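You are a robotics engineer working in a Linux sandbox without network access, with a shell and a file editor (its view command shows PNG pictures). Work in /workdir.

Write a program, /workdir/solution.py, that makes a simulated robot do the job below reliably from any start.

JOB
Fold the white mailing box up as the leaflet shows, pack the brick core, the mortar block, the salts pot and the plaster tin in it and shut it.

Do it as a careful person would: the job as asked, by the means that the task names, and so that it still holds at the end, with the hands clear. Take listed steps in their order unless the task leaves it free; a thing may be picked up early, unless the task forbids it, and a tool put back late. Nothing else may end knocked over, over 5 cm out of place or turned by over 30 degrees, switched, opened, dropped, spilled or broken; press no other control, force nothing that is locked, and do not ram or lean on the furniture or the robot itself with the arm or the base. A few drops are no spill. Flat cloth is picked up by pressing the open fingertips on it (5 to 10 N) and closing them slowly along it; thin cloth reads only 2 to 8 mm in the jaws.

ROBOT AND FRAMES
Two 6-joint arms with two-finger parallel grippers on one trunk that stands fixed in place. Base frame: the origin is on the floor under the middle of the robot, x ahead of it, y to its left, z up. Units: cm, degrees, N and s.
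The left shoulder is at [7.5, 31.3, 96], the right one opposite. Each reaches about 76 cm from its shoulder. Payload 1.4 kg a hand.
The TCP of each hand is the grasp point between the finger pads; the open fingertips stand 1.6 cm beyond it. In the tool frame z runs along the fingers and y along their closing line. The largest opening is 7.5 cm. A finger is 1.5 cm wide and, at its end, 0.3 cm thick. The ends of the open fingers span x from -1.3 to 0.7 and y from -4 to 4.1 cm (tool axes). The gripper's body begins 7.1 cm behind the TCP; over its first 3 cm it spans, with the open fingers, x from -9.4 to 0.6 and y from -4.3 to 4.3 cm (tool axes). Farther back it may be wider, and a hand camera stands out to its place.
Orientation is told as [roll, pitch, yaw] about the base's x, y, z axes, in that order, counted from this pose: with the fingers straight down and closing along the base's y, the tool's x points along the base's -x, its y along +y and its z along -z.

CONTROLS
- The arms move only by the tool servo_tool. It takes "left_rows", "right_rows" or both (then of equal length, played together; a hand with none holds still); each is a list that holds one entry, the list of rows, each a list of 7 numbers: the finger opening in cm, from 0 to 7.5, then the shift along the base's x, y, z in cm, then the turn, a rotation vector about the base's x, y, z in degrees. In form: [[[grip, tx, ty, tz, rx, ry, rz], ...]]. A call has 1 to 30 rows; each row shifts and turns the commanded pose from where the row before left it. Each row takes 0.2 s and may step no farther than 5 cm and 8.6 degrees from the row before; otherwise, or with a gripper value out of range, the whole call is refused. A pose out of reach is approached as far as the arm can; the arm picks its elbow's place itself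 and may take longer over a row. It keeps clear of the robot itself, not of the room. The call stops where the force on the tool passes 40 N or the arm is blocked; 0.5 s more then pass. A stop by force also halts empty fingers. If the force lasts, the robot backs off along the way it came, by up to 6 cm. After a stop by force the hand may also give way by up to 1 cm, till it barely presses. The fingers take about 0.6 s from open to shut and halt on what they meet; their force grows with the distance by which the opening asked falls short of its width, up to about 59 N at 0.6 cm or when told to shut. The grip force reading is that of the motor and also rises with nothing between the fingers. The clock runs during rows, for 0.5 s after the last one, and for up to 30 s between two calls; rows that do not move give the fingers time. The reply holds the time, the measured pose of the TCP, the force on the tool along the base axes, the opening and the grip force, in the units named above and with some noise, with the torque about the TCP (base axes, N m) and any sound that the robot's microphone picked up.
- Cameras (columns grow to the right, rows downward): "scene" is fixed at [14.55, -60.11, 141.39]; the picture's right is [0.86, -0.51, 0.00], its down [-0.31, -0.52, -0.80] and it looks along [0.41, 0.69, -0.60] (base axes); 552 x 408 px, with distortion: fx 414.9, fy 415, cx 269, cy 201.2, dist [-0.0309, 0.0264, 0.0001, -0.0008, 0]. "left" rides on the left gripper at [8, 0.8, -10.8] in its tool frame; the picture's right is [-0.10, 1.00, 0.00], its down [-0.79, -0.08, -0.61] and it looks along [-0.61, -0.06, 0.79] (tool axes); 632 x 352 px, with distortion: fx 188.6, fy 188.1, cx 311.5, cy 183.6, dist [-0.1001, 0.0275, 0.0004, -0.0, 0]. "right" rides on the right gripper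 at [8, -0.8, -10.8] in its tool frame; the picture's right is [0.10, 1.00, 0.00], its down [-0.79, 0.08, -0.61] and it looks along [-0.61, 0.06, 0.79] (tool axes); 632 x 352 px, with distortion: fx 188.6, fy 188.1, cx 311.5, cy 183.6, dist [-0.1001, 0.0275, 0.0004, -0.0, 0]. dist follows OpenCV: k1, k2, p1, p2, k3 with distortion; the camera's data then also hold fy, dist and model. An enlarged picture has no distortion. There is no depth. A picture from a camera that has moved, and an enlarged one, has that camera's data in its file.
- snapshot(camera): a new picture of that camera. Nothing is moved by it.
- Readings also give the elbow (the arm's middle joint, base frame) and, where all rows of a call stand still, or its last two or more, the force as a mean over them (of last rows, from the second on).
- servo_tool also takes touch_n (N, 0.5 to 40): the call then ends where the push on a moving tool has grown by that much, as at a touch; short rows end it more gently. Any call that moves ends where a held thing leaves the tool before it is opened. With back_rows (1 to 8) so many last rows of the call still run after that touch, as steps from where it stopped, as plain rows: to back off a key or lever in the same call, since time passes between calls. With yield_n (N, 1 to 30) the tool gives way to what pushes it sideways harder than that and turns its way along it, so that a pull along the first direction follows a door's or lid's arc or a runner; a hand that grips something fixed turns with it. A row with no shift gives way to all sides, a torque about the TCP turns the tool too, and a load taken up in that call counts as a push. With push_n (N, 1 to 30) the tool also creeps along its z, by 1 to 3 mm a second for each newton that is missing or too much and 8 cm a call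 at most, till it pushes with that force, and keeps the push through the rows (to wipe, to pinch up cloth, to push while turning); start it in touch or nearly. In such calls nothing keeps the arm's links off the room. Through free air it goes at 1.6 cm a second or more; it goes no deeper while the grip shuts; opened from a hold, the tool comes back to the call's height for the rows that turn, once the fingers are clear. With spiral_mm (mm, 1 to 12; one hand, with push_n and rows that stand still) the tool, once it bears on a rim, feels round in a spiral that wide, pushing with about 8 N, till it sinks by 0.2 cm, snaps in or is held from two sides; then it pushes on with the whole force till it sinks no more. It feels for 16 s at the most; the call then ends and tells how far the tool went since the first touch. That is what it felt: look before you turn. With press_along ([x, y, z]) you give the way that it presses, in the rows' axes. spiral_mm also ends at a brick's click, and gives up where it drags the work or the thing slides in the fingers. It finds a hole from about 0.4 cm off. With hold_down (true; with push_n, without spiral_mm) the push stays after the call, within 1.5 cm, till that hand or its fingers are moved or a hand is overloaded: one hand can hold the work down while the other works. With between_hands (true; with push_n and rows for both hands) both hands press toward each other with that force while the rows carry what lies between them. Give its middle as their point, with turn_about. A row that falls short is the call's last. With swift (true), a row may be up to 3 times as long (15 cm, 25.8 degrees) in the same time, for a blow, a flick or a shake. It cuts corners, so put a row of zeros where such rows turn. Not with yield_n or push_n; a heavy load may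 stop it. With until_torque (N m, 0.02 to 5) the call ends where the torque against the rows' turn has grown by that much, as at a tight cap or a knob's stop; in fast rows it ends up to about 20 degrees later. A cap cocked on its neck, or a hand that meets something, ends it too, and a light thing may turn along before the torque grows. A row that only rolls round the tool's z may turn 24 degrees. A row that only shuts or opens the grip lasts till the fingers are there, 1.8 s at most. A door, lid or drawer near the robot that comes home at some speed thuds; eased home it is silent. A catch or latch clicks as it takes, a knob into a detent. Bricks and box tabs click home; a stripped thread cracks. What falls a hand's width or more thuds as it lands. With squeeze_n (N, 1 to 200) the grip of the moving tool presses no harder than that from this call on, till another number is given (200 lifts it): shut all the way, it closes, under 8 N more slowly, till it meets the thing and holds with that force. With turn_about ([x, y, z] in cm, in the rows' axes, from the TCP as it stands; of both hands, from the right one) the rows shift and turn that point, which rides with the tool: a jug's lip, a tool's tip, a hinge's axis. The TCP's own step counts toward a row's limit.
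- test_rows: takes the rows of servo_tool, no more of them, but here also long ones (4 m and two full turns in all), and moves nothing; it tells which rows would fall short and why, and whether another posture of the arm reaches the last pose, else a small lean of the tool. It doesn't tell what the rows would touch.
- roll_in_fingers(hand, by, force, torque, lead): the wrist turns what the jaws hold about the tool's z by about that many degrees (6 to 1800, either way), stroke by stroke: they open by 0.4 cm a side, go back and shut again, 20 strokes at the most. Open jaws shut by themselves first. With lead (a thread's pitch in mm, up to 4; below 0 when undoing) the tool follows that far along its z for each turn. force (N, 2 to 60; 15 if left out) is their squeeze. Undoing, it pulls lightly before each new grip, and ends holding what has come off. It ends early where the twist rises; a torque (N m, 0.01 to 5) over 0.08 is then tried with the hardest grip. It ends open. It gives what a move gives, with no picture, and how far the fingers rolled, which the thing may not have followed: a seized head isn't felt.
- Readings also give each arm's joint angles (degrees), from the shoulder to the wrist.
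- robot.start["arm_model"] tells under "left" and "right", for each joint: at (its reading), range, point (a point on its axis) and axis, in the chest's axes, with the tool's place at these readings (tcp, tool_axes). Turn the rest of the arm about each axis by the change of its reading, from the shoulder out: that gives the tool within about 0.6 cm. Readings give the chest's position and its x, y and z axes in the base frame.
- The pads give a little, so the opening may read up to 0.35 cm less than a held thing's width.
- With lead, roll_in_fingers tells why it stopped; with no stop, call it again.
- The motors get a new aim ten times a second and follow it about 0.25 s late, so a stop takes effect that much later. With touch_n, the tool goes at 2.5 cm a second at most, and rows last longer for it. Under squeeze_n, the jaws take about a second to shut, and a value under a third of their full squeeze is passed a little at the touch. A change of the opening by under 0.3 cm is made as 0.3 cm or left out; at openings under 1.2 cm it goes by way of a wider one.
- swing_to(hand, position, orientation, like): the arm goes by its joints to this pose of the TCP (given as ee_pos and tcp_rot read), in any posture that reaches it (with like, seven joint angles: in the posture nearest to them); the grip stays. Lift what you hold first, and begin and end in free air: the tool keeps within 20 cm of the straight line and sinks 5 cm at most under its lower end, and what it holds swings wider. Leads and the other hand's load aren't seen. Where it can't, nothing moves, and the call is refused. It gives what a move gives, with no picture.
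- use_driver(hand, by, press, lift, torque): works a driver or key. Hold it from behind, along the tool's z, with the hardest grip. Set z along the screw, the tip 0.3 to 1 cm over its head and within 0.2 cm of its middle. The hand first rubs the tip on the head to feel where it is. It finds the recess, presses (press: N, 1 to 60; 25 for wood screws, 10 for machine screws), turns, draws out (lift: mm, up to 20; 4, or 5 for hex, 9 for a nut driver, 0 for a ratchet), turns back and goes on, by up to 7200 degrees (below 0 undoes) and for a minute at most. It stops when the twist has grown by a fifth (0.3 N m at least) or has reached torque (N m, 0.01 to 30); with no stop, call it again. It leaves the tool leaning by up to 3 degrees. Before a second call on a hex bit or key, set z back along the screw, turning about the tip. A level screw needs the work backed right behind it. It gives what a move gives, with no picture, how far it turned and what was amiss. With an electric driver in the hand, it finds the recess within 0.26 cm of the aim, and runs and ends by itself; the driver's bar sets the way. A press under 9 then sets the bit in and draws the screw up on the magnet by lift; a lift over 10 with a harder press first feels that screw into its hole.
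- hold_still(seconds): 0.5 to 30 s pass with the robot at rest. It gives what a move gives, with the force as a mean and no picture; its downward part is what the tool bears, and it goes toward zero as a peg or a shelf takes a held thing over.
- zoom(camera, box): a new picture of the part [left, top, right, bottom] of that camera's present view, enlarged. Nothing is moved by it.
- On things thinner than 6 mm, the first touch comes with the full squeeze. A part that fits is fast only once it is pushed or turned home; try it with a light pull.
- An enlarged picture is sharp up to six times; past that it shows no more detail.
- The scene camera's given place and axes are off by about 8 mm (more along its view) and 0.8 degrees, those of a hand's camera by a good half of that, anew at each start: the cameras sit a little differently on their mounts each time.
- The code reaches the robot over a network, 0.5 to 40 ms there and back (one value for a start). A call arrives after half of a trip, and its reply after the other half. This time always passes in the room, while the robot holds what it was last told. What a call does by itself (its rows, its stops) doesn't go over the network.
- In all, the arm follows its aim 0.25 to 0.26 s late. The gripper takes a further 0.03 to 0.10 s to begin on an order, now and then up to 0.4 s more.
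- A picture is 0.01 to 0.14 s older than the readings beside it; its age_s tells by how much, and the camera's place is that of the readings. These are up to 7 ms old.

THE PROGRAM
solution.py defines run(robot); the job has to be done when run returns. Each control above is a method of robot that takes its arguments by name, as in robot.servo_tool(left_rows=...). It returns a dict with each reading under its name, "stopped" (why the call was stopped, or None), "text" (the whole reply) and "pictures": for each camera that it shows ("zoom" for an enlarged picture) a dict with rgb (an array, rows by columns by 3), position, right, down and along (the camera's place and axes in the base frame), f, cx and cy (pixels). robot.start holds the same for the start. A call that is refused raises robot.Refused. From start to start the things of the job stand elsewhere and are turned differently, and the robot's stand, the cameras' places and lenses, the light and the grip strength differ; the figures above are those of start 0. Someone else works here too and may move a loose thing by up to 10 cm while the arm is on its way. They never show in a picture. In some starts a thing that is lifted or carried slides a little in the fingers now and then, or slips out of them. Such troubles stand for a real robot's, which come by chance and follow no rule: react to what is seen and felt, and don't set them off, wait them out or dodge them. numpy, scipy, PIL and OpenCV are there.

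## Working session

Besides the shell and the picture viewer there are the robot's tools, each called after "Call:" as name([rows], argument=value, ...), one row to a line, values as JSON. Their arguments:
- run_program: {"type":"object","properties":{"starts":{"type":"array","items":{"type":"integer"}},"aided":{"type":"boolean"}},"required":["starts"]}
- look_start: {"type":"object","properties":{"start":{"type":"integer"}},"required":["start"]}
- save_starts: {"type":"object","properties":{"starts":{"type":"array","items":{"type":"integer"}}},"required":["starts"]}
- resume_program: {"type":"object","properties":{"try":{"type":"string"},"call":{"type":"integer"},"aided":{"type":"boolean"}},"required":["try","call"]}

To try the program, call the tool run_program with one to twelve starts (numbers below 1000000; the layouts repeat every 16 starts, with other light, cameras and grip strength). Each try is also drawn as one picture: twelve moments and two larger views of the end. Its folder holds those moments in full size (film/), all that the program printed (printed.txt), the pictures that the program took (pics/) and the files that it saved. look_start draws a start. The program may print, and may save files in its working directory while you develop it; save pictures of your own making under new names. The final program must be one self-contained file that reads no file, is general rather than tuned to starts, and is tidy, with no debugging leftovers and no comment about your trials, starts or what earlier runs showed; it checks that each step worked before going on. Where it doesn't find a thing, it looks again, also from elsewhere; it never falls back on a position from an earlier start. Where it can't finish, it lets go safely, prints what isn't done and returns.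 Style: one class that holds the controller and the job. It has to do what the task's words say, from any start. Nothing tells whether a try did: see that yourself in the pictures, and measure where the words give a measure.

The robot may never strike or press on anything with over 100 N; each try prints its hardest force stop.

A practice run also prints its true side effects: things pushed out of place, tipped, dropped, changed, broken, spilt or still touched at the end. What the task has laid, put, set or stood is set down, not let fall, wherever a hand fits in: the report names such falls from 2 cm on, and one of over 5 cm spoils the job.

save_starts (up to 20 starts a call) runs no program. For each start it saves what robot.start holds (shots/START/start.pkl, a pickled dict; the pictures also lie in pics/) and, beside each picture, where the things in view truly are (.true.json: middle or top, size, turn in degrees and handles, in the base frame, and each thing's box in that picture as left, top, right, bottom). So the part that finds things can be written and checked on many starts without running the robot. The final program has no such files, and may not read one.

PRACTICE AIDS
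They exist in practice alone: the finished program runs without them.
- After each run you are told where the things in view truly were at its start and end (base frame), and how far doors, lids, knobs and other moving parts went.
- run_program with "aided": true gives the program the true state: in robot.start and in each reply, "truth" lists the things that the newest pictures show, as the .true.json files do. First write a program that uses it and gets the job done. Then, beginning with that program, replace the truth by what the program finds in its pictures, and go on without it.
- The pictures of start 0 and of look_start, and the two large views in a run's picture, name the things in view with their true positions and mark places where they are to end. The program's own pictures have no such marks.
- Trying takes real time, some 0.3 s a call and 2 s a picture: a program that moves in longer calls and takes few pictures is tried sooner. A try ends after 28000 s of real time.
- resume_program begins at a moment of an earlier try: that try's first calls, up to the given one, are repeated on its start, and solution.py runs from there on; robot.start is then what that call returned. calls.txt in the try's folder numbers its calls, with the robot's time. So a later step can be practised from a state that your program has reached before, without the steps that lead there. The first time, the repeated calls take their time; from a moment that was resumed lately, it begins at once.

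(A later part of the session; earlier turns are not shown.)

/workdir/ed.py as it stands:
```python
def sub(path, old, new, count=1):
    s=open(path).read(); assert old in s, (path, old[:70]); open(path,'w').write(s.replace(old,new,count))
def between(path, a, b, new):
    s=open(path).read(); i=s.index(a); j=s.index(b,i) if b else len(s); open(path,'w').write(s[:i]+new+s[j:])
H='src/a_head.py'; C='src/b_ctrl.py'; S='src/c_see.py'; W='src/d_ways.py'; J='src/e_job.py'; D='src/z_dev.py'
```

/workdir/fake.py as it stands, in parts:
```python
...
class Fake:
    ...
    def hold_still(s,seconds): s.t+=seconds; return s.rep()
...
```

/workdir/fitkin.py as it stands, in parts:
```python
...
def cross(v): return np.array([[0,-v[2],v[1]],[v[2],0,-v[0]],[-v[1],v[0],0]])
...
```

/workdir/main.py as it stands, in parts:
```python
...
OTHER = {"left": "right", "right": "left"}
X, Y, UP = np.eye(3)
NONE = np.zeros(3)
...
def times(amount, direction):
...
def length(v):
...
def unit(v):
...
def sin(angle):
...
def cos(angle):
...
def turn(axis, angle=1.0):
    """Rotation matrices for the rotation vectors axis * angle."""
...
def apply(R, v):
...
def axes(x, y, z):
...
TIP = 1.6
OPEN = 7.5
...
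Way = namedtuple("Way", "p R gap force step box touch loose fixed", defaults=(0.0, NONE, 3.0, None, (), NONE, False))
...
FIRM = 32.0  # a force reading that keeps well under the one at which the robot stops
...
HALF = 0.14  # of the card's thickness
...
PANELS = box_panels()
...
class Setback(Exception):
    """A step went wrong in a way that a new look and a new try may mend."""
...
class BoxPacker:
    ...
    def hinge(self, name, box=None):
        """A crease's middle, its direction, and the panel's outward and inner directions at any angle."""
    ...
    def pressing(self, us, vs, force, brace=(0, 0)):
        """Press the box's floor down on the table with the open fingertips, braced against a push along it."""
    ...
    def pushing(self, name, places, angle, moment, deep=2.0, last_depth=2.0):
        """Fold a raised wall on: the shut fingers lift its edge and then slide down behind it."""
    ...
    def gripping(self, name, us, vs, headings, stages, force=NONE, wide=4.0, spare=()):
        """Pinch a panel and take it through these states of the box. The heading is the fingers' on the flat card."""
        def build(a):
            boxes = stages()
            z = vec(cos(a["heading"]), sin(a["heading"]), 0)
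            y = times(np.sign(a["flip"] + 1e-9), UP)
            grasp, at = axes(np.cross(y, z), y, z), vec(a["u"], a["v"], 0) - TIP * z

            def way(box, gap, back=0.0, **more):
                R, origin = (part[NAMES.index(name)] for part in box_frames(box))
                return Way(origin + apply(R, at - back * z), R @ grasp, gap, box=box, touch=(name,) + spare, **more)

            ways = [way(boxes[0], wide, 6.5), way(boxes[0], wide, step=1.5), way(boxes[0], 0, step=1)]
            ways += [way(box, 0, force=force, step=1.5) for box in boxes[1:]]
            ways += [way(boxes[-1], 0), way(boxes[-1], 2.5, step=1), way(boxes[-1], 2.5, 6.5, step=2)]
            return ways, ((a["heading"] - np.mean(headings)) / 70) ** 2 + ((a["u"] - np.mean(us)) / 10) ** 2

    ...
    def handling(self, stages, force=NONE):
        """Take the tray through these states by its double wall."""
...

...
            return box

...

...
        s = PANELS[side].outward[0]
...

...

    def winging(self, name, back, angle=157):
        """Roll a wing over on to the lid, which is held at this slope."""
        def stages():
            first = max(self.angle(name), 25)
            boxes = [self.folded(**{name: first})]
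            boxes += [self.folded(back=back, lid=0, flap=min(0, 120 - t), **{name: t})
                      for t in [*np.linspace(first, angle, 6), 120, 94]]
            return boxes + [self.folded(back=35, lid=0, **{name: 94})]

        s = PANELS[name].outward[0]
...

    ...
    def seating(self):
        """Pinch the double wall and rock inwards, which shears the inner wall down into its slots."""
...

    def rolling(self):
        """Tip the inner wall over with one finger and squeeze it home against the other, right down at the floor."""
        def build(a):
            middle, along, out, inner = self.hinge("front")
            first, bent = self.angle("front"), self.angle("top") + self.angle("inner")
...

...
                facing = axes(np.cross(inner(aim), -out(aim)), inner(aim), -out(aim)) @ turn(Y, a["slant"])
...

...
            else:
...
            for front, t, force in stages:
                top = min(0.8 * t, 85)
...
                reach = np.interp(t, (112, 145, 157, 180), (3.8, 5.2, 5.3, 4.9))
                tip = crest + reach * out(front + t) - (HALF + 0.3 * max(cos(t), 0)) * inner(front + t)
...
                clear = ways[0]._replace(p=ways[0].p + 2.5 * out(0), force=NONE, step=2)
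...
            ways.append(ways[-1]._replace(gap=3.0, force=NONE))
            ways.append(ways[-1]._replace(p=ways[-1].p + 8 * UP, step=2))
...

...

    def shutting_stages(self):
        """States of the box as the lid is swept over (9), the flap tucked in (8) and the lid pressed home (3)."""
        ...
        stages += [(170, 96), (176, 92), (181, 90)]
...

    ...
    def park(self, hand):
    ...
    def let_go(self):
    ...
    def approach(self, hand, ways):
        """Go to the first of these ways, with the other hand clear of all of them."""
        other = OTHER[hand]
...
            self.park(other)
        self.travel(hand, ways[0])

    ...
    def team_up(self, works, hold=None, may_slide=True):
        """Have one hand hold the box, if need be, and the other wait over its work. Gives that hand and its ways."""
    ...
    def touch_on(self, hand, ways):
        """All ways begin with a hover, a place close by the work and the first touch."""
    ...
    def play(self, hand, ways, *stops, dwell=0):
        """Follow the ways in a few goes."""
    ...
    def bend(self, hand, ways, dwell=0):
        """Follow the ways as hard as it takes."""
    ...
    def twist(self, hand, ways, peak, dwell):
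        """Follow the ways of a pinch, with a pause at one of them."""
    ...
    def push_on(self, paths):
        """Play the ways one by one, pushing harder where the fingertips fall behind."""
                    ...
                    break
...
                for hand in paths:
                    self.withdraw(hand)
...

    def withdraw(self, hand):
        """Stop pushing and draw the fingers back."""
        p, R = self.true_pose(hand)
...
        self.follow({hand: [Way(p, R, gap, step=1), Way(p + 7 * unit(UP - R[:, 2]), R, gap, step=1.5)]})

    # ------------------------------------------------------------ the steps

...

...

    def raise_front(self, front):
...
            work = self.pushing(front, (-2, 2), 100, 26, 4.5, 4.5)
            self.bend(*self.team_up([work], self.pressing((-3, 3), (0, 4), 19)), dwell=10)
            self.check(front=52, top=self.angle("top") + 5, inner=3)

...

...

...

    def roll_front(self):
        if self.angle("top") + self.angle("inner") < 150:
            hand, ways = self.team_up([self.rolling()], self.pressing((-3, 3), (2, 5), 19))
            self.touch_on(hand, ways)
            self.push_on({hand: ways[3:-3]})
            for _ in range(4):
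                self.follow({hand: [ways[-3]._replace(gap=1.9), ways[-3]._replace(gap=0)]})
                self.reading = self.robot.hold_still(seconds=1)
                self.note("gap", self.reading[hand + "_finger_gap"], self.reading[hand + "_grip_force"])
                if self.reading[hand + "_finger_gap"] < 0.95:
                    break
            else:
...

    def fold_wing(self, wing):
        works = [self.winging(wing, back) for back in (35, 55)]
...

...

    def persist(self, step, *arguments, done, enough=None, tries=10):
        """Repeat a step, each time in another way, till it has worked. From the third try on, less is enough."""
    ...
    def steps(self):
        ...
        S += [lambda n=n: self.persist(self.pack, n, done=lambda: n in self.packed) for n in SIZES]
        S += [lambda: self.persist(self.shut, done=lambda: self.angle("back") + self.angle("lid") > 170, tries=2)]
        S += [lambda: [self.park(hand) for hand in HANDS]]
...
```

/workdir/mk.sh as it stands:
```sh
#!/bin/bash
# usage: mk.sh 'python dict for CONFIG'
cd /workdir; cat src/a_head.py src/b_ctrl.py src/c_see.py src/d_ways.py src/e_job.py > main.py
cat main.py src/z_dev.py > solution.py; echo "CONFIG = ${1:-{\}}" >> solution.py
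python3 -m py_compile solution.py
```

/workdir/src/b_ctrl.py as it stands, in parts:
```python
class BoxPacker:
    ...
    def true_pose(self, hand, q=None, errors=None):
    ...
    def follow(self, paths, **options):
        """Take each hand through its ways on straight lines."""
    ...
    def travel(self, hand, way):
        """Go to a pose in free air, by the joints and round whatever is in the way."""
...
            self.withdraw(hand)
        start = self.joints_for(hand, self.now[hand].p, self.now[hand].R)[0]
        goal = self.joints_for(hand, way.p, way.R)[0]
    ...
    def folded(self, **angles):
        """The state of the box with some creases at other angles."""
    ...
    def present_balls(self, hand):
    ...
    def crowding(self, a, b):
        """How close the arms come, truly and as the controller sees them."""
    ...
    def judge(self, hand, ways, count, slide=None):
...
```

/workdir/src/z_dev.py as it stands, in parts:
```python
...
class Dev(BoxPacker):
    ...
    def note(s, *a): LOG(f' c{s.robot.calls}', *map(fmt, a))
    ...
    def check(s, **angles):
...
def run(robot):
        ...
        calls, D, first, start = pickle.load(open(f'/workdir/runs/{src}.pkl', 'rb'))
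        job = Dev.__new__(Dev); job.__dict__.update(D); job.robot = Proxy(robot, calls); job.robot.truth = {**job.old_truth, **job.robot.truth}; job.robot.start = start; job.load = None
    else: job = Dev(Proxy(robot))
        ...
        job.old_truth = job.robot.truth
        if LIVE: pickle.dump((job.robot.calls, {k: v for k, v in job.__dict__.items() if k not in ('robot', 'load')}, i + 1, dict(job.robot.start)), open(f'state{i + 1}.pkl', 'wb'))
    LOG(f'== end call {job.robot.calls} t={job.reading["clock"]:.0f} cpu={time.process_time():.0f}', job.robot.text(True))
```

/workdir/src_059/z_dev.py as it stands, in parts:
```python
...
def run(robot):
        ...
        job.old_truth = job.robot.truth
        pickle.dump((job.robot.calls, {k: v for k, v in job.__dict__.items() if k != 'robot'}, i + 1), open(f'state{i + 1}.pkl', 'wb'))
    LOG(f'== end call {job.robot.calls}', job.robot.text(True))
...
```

```bash
cd /workdir && cat > /tmp/e1.py <<'EOF'
from ed import *
between(W, '    def tipping(self', '    def winging(', '''    def tipped(self, crease, angle):
        """States of the box as a crease is bent by tipping the tray up about it and setting it down again."""
        def state(by, bent):
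            box = self.folded(**{crease: max(by, bent)})
            box[3] -= by * PANELS[crease].outward[1]
            box[:3] += self.hinge(crease)[0] - self.hinge(crease, box)[0]
            return box

        return ([state(t, self.angle(crease)) for t in np.linspace(0, angle, 9)]
                + [state(t, 0.55 * angle) for t in np.linspace(angle, 0, 5)[1:]])

    def bowing(self, side):
        """Tip the tray forward by the front end of a side wall."""
        s = PANELS[side].outward[0]
        return self.gripping(side, sorted((12.0 * s, 12.4 * s)), (-5.5, -2.5), sorted((90 + 75 * s, 90 + 135 * s)),
                             lambda: self.tipped("front", 56), -11 * UP)

    def earing(self, ear):
        s = PANELS[PANELS[ear].parent].outward[0]
        return self.gripping(ear, sorted((12.4 * s, 12.8 * s)), (-11, -9.5), (55 + 90 * s, 125 + 90 * s),
                             lambda: self.tipped("front", 45), -10 * UP)

''')
sub(W, '''            ways += [way(boxes[-1], 2.5, step=1), way''', '''            ways += [way(boxes[-1], 0), way(boxes[-1], 2.5, step=1), way''')
between(W, '    def rolling(self', '    def shutting_stages(', '''    def rolling(self):
        """Tip the inner wall over with one finger and squeeze it home against the other, right down at the floor."""
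        def build(a):
            middle, along, out, inner = self.hinge("front")
            first, bent = self.angle("front"), self.angle("top") + self.angle("inner")
            foot = middle + times(a["place"], along)

            def way(tip, finger, aim, gap, force, front, top, t):
                facing = axes(np.cross(inner(aim), -out(aim)), inner(aim), -out(aim)) @ turn(Y, a["slant"])
                return Way(tip - apply(facing, (0, finger * gap / 2, TIP)), facing @ turn(UP, 180 * (a["flip"] > 0)), gap, force,
                           step=0.6, box=self.folded(front=front, top=top, inner=t - top), touch=("front", "top", "inner"))

            # A wall that already overhangs the ears is first stood up from behind, or it would drag them along.
            overhangs = bent > 80
            if overhangs:
                ways = [way(foot + 3.9 * out(front) - 0.25 * inner(front), -1, aim, gap, force * inner(front), front,
                            self.angle("top"), bent)
                        for front, aim, gap, force in ((first, 57, OPEN, 0.5), (first / 2 + 44, 60, OPEN, 2), (89, 65, 6.2, 3.5))]
                clear = ways[0]._replace(p=ways[0].p - 0.7 * inner(first), force=NONE, step=2)
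                hover, stages = clear.p + 6 * out(first), [(89, bent + 4, 3)]
            else:
                ways, stages = [], [(first, bent, 0.5), (first / 2 + 43, bent + 2, 1)]
            stages += [stage for stage in ((92, 8, 2), (94, 25, 3.3), (93, 45, 3.5), (91, 65, 3.5), (88, 80, 4), (85, 88, 4.5),
                                           (85, 100, 5.5), (87, 112, 6), (88, 122, 6), (89, 132, 6), (90, 145, 6), (90, 157, 6),
                                           (90, 180, 6)) if stage[1] > bent + 5]
            for front, t, force in stages:
                top = min(0.8 * t, 85)
                crest = foot + 5.48 * out(front) + 0.63 * out(front + top)
                reach = np.interp(t, (112, 145, 157, 180), (3.8, 5.2, 5.3, 4.9))
                tip = crest + reach * out(front + t) - (HALF + 0.3 * max(cos(t), 0)) * inner(front + t)
                slack = np.interp(t, (120, 160), (0.3 if overhangs else 1.0, 0))
                ways.append(way(tip + times(0.65 * np.abs(sin(a["slant"])) * sin(min(t, 90)), UP), 1,
                                90 - np.interp(t, (0, 90, 120, 150), (1, 0.7, 0.6, 0)) * a["lean"],
                                0.9 + reach * sin(t) + slack if overhangs or t > 115 else OPEN,
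                                force * inner(min(front + t + 20 * (t > 75), 197)), front, top, t))
            if not overhangs:
                clear = ways[0]._replace(p=ways[0].p + 2.5 * out(0), force=NONE, step=2)
                hover = clear.p + 4 * UP
            ways = [clear._replace(p=hover, touch=()), clear] + ways
            ways.append(ways[-1]._replace(gap=3.0, force=NONE))
            ways.append(ways[-1]._replace(p=ways[-1].p + 8 * UP, step=2))
            return ways, (a["slant"] / 40) ** 2 + ((a["lean"] - 25) / 40) ** 2 + (a["place"] / 10) ** 2

        return build, dict(place=(-5, 5), slant=(-35, 35), flip=(-1, 1), lean=(10, 35))

''')
between(J, '    def raise_front(', '    def fold_wing(', '''    def raise_front(self, front):
        if self.angle(front) < 12:
            works = [self.bowing(side) for side in ("side+", "side-")]
            if len(self.tried) % 2:
                works = [self.earing(ear) for ear in ("front ear+", "front ear-")]
            self.twist(*self.team_up(works), 10, 10)
            self.check(front=24)
        if self.angle(front) >= 9:
            work = self.pushing(front, (-2, 2), 100, 26, 4.5, 4.5)
            self.bend(*self.team_up([work], self.pressing((-3, 3), (0, 4), 19)), dwell=10)
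            self.check(front=52, top=self.angle("top") + 5, inner=3)

    def rock(self, hand):
        """Rock the fingers that pinch the double wall inwards, which shears the inner wall down into its slots."""
        pinch = self.now[hand]._replace(force=-9 * UP, step=0.5)
        pivot = pinch.p + 0.5 * UP

        def rocked(angle):
            R = turn(self.hinge("front")[1], -angle)
            return pinch._replace(p=pivot + R @ (pinch.p - pivot), R=R @ pinch.R)

        most = min((10, 17, 24), key=lambda angle: self.judge(hand, [rocked(angle)], 1)[0][0] - angle / 10)
        if self.crowding(self.judge(hand, [rocked(most)], 1)[1], self.present_balls(OTHER[hand])).max() > 0.5:
            self.park(OTHER[hand])
        for angle, squeeze in ((0, 14), (most / 2, 14), (most, 14), (most, 28), (most, 200)):
            if self.clicks < 2:
                self.follow({hand: [rocked(angle)] * 2}, squeeze_n=squeeze)
                self.note("rock", angle, squeeze, self.reading[hand + "_finger_gap"], self.reading[hand + "_grip_force"])

    def roll_front(self):
        if self.angle("top") + self.angle("inner") < 150:
            hand, ways = self.team_up([self.rolling()], self.pressing((-3, 3), (2, 5), 19))
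            self.touch_on(hand, ways)
            self.push_on({hand: ways[3:-3]})
            for _ in range(4):
                self.follow({hand: [ways[-3]._replace(gap=1.9), ways[-3]._replace(gap=0)]})
                self.reading = self.robot.hold_still(seconds=1)
                self.note("gap", self.reading[hand + "_finger_gap"], self.reading[hand + "_grip_force"])
                if self.reading[hand + "_finger_gap"] < 0.95:
                    break
            else:
                self.withdraw(hand)
                raise Setback("the inner wall doesn't close")
            self.let_go()
            self.rock(hand)
            self.follow({hand: [self.now[hand]._replace(force=NONE, gap=1.5, step=0.3)]}, squeeze_n=200)
            self.follow({hand: ways[-2:]})
            self.check(front=90, top=90 if self.clicks >= 2 else 75, inner=90 if self.clicks >= 2 else 105)
        if self.angle("top") + self.angle("inner") >= 150 and self.clicks < 2:
            self.play(*self.team_up([self.seating()]))
            self.check(front=90, top=90, inner=90)

    def raise_back(self, back):
        self.twist(*self.team_up([self.handling(lambda: self.tipped(back, 75), -2 * UP)]), 10, 10)
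        self.check(back=31, lid=0)

''')
sub(J, '''            if worst > 2.7:
''', '''            if worst > 2.7 or max(length(np.array(self.reading[hand + "_wrist_force"])) for hand in paths) > FIRM:
''')
between(J, '        p, R = self.true_pose(hand)\n        gap = min(self.now', '    # ------------------------------------------------------------ the steps', '''        p, R = self.true_pose(hand)
        gap = self.reading[hand + "_finger_gap"]
        gap = min(gap + 2.5, OPEN) if gap > 0.15 else 0.0
        self.follow({hand: [Way(p, R, gap, step=1), Way(p + 7 * unit(UP - R[:, 2]), R, gap, step=1.5)]})

''')
between(J, '        other = OTHER[hand]\n        if not self.retreat', '        self.travel(hand, ways[0])', '''        other = OTHER[hand]
        idle = [self.now[other]._replace(box=way.box, touch=()) for way in ways]
        if not self.retreat[other] and (self.judge(other, idle, 1)[0] > 1.5 or self.crowding(
                self.judge(hand, ways, 1)[1], self.present_balls(other)).max() > 0.5):
            self.park(other)
''')
sub(C, '''        """Go to a pose in free air, by the joints and round whatever is in the way."""
''', '''        """Go to a pose in free air, by the joints and round whatever is in the way."""
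        if not self.held[hand] and self.reading[hand + "_finger_gap"] > self.now[hand].gap + 0.18 and self.reading[hand + "_grip_force"] > 15:
            self.note("snagged", hand, self.reading[hand + "_finger_gap"], self.reading[hand + "_grip_force"])
            self.withdraw(hand)
''')
sub(D, "if k != 'robot'}", "if k not in ('robot', 'load')}")
sub(D, "job.robot.start = start", "job.robot.start = start; job.load = None")
sub(J, "self.persist(self.shut, done=lambda: self.angle(\"back\") + self.angle(\"lid\") > 170, tries=1)", "self.persist(self.shut, done=lambda: self.angle(\"back\") + self.angle(\"lid\") > 170, tries=2)")
sub(J, "tries=8)", "tries=10)")
EOF
python3 /tmp/e1.py; PYTHONPATH=. python3 /tmp/e1.py 2>&1 | tail -3; ./mk.sh "{}" && cat fake.py | head -60
```

```text
    s=open(path).read(); i=s.index(a); j=s.index(b,i) if b else len(s); open(path,'w').write(s[:i]+new+s[j:])
                           ~~~~~~~^^^
ValueError: substring not found
# offline stand-in: kinematics only, no vision
import os; os.environ['OMP_NUM_THREADS']=os.environ['OPENBLAS_NUM_THREADS']='1'
import sys,pickle,numpy as np,importlib.util,time
n=int(sys.argv[1]); os.environ['START']=str(n)
sp=importlib.util.spec_from_file_location('sol','/workdir/solution.py'); S=importlib.util.module_from_spec(sp); sys.modules['sol']=S; sp.loader.exec_module(S)
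import vis
class Fake:
    Refused=ValueError
    def __init__(s,n):
        s.start=vis.start(n%16); s.start['truth']=[t for t in vis.truth(n%16).values() if 'now' not in t]; s.t=0
        s.P={h:[np.array(s.start[h+'_ee_pos'],float),S.Rotation.from_euler('xyz',s.start[h+'_tcp_rot'],degrees=True).as_matrix()@S.DOWN,7.5] for h in('left','right')}
    def rep(s):
        d=dict(s.start); d.update(text='',stopped=None,clock=round(s.t,1))
        for h,(p,R,g) in s.P.items(): d[h+'_ee_pos']=list(p); d[h+'_tcp_rot']=list(S.Rotation.from_matrix(R@S.DOWN).as_euler('xyz',degrees=True)); d[h+'_finger_gap']=g if g or getattr(s,'sq',200)>50 else 4.6
        return d
    def servo_tool(s,**k):
        for h in s.P:
            for r in k.get(h+'_rows',[[]])[0]:
                assert np.linalg.norm(r[1:4])<=5 and np.linalg.norm(r[4:])<=8.6
                s.P[h][0]=s.P[h][0]+r[1:4]; s.P[h][1]=S.turn(r[4:])@s.P[h][1]; s.P[h][2]=r[0]
        s.sq=k.get('squeeze_n',getattr(s,'sq',200)); s.t+=.5+.2*max(len(k.get(h+'_rows',[[]])[0]) for h in s.P); return s.rep()
    def hold_still(s,seconds): s.t+=seconds; return s.rep()
    def snapshot(s,**k): return s.rep()
S.Dev.photograph=lambda s,*a:None
S.Dev.look=lambda s,*a,**k:None
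S.Dev.record=lambda s:None
S.Dev.fit=lambda s,p:(s.state,s.spread,np.ones((2,len(S.NAMES))))
S.Dev.settle=lambda s,*a,**k:None
S.Dev.miss=lambda s,h:np.zeros(3)
S.Dev.felt=lambda s,h:s.now[h].force
S.Dev.holds=lambda s,h:True
os.chdir('/tmp'); t=time.time(); S.run(Fake(n)); print('cpu',time.time()-t)
```

```bash
cd /workdir && grep -c "def bowing\|def rock\|snagged" main.py && (timeout 500 python3 fake.py 2 > /tmp/f2.txt 2>&1 & timeout 500 python3 fake.py 5 > /tmp/f5.txt 2>&1; wait); for f in /tmp/f2.txt /tmp/f5.txt; do awk '/^== 9 /{p=1} p' $f | grep -v '^   \.' | grep -v "check\|holds" | cut -c1-130 | head -42; done
```

```text
4
== 9 call 200 t=408 cpu=69
 c200 try raise_front front
 c200 plan 0.8 r{u:-12 v:-2.5 heading:-3.6 flip:-0.75}
 c215 plan 2.2 r{place:1.2 slant:-12 spin:29 lean:18 follow:-8.6} l{u:-3 v:3.6 heading:-65 lean:-17 effort:0.96}
== 10 call 235 t=481 cpu=79
 c235 try roll_front
 c235 plan 4.8 r{place:4.1 slant:-14 flip:-1 lean:26} l{u:-3 v:4.8 heading:-44 lean:-26 effort:0.89}
 c235 else 4.2 r{place:3 slant:-1.3 flip:-0.79 lean:22} l{u:-2.7 v:5 heading:-46 lean:-26 effort:0.95} SLIDE{x:-6.7 y:-0.81 turn:-
 c255 gap 0 0
 c258 rock 0 14 4.6 0
 c259 rock 12 14 4.6 0
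 c260 rock 24 14 4.6 0
 c261 rock 24 28 4.6 0
 c262 rock 24 200 0 0
 c264 plan 0.3 r{place:-0.43 slant:-2.9 flip:-0.91}
== 11 call 269 t=532 cpu=95
 c269 try raise_back back
 c269 plan 5.1 l{u:-0.42 v:-10 heading:62 flip:-0.56}
 c269 else 0.7 r{u:0.5 v:-10 heading:60 flip:0.87} SLIDE{x:0.66 y:-3.9 turn:15}
 c269 plan 0.3 r{u:-1 v:-10 heading:80 flip:0.65}
 c278 then 0.4 r{u:0.28 v:-10 heading:60 flip:0.12}
== 12 call 292 t=569 cpu=106
 c292 try fold_wing wing+
 c292 plan 1.2 l{u:13 v:24 heading:-98 flip:-0.41} r{u:-1.3 v:-1.1 heading:81 lean:-8 effort:1}
== 13 call 308 t=611 cpu=115
 c308 try fold_wing wing-
 c308 plan 8.5 l{u:-13 v:24 heading:-83 flip:0.018} r{u:-2.1 v:-4 heading:113 lean:-5.1 effort:1}
 c308 else 1.9 l{u:-14 v:24 heading:-76 flip:0.44} r{u:-0.59 v:-2.8 heading:105 lean:-9.6 effort:0.95} SLIDE{x:0.73 y:-1.8 turn:-2
 c308 plan 0.1 r{u:-0.96 v:-10 heading:80 flip:0.099}
 c317 then 1.0 l{u:-14 v:24 heading:-82 flip:0.69} r{u:-1.2 v:-2.4 heading:97 lean:-10 effort:1}
== 14 call 333 t=664 cpu=148
 c333 try fold_flap flap
 c333 plan 0.3 l{u:-0.023 v:30 heading:-63 flip:-0.86} r{u:-0.89 v:-10 heading:82 flip:0.33}
== 15 call 349 t=703 cpu=158
 c349 try pack brick core
 c349 plan 0.8 l{heading:-40 lean:-30 turn:-39 u:-0.54 v:0.35}
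== 16 call 359 t=723 cpu=164
 c359 try pack mortar block
 c359 plan 1.3 l{heading:9.4 lean:-17 turn:-59 u:0.42 v:0.19}
== 17 call 368 t=740 cpu=172
 c368 try pack salts pot
 c368 plan 0.2 r{heading:68 lean:-14 turn:-16 u:0.034 v:0.15}
== 9 call 211 t=435 cpu=73
 c211 try raise_front front
 c211 plan 0.5 r{u:-12 v:-2.5 heading:-0.5 flip:-0.71}
 c226 plan 1.6 r{place:-1.1 slant:-17 spin:8.5 lean:19 follow:-12} l{u:-1.5 v:3 heading:-20 lean:-12 effort:0.99}
== 10 call 246 t=505 cpu=82
 c246 try roll_front
 c246 plan 3.3 r{place:0.21 slant:-11 flip:-0.48 lean:28} l{u:-3 v:4.9 heading:-72 lean:-29 effort:0.97}
 c266 gap 0 0
 c269 rock 0 14 4.6 0
 c270 rock 12 14 4.6 0
 c271 rock 24 14 4.6 0
 c272 rock 24 28 4.6 0
 c273 rock 24 200 0 0
 c275 plan 0.4 l{place:-0.86 slant:-14 flip:-0.84}
== 11 call 281 t=562 cpu=88
 c281 try raise_back back
 c281 plan 0.1 l{u:-0.57 v:-10 heading:76 flip:0.15}
== 12 call 295 t=589 cpu=91
 c295 try fold_wing wing+
 c295 plan 103.6 l{u:13 v:24 heading:-89 flip:0.55} r{u:-4.3 v:-4.1 heading:81 lean:-5.2 effort:0.8}
 c295 else 2.2 l{u:13 v:24 heading:-99 flip:-0.088} r{u:-0.82 v:-3 heading:86 lean:-5.9 effort:1} SLIDE{x:-0.97 y:-5.4 turn:30}
 c295 plan 0.1 r{u:-1.1 v:-10 heading:82 flip:0.71}
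 c305 then 1.3 l{u:13 v:24 heading:-98 flip:-0.29} r{u:-1.8 v:-2.8 heading:116 lean:-5.3 effort:1}
== 13 call 321 t=648 cpu=123
 c321 try fold_wing wing-
 c321 plan 10.6 l{u:-13 v:24 heading:-67 flip:0.76} r{u:2.8 v:-1.8 heading:112 lean:-14 effort:1}
 c321 else 1.4 l{u:-14 v:24 heading:-82 flip:0.78} r{u:-0.16 v:-1.5 heading:128 lean:-6.2 effort:0.99} SLIDE{x:4.7 y:-2 turn:-7.8}
 c321 plan 0.1 r{u:-1.1 v:-10 heading:81 flip:0.56}
 c330 then 1.1 l{u:-14 v:24 heading:-81 flip:0.99} r{u:-1.1 v:-1.6 heading:113 lean:-10 effort:1}
== 14 call 346 t=701 cpu=155
 c346 try fold_flap flap
 c346 plan 0.3 l{u:0.047 v:30 heading:-66 flip:-0.74} r{u:-1.2 v:-10 heading:82 flip:1}
== 15 call 362 t=740 cpu=165
 c362 try pack brick core
 c362 plan 0.5 l{heading:-65 lean:-26 turn:-5.9 u:-0.24 v:0.12}
== 16 call 372 t=762 cpu=172
 c372 try pack mortar block
 c372 plan 3.9 l{heading:47 lean:-49 turn:-61 u:0.59 v:-0.36}
== 17 call 381 t=781 cpu=178
 c381 try pack salts pot
 c381 plan 2.3 r{heading:2.5 lean:-34 turn:118 u:0.55 v:0.29}
== 18 call 391 t=803 cpu=183
```

```bash
cd /workdir && sed -i 's/(-5.5, -2.5), sorted/(-5.5, -4), sorted/' src/d_ways.py && ./mk.sh "{}"
```

```text
(no output)
```

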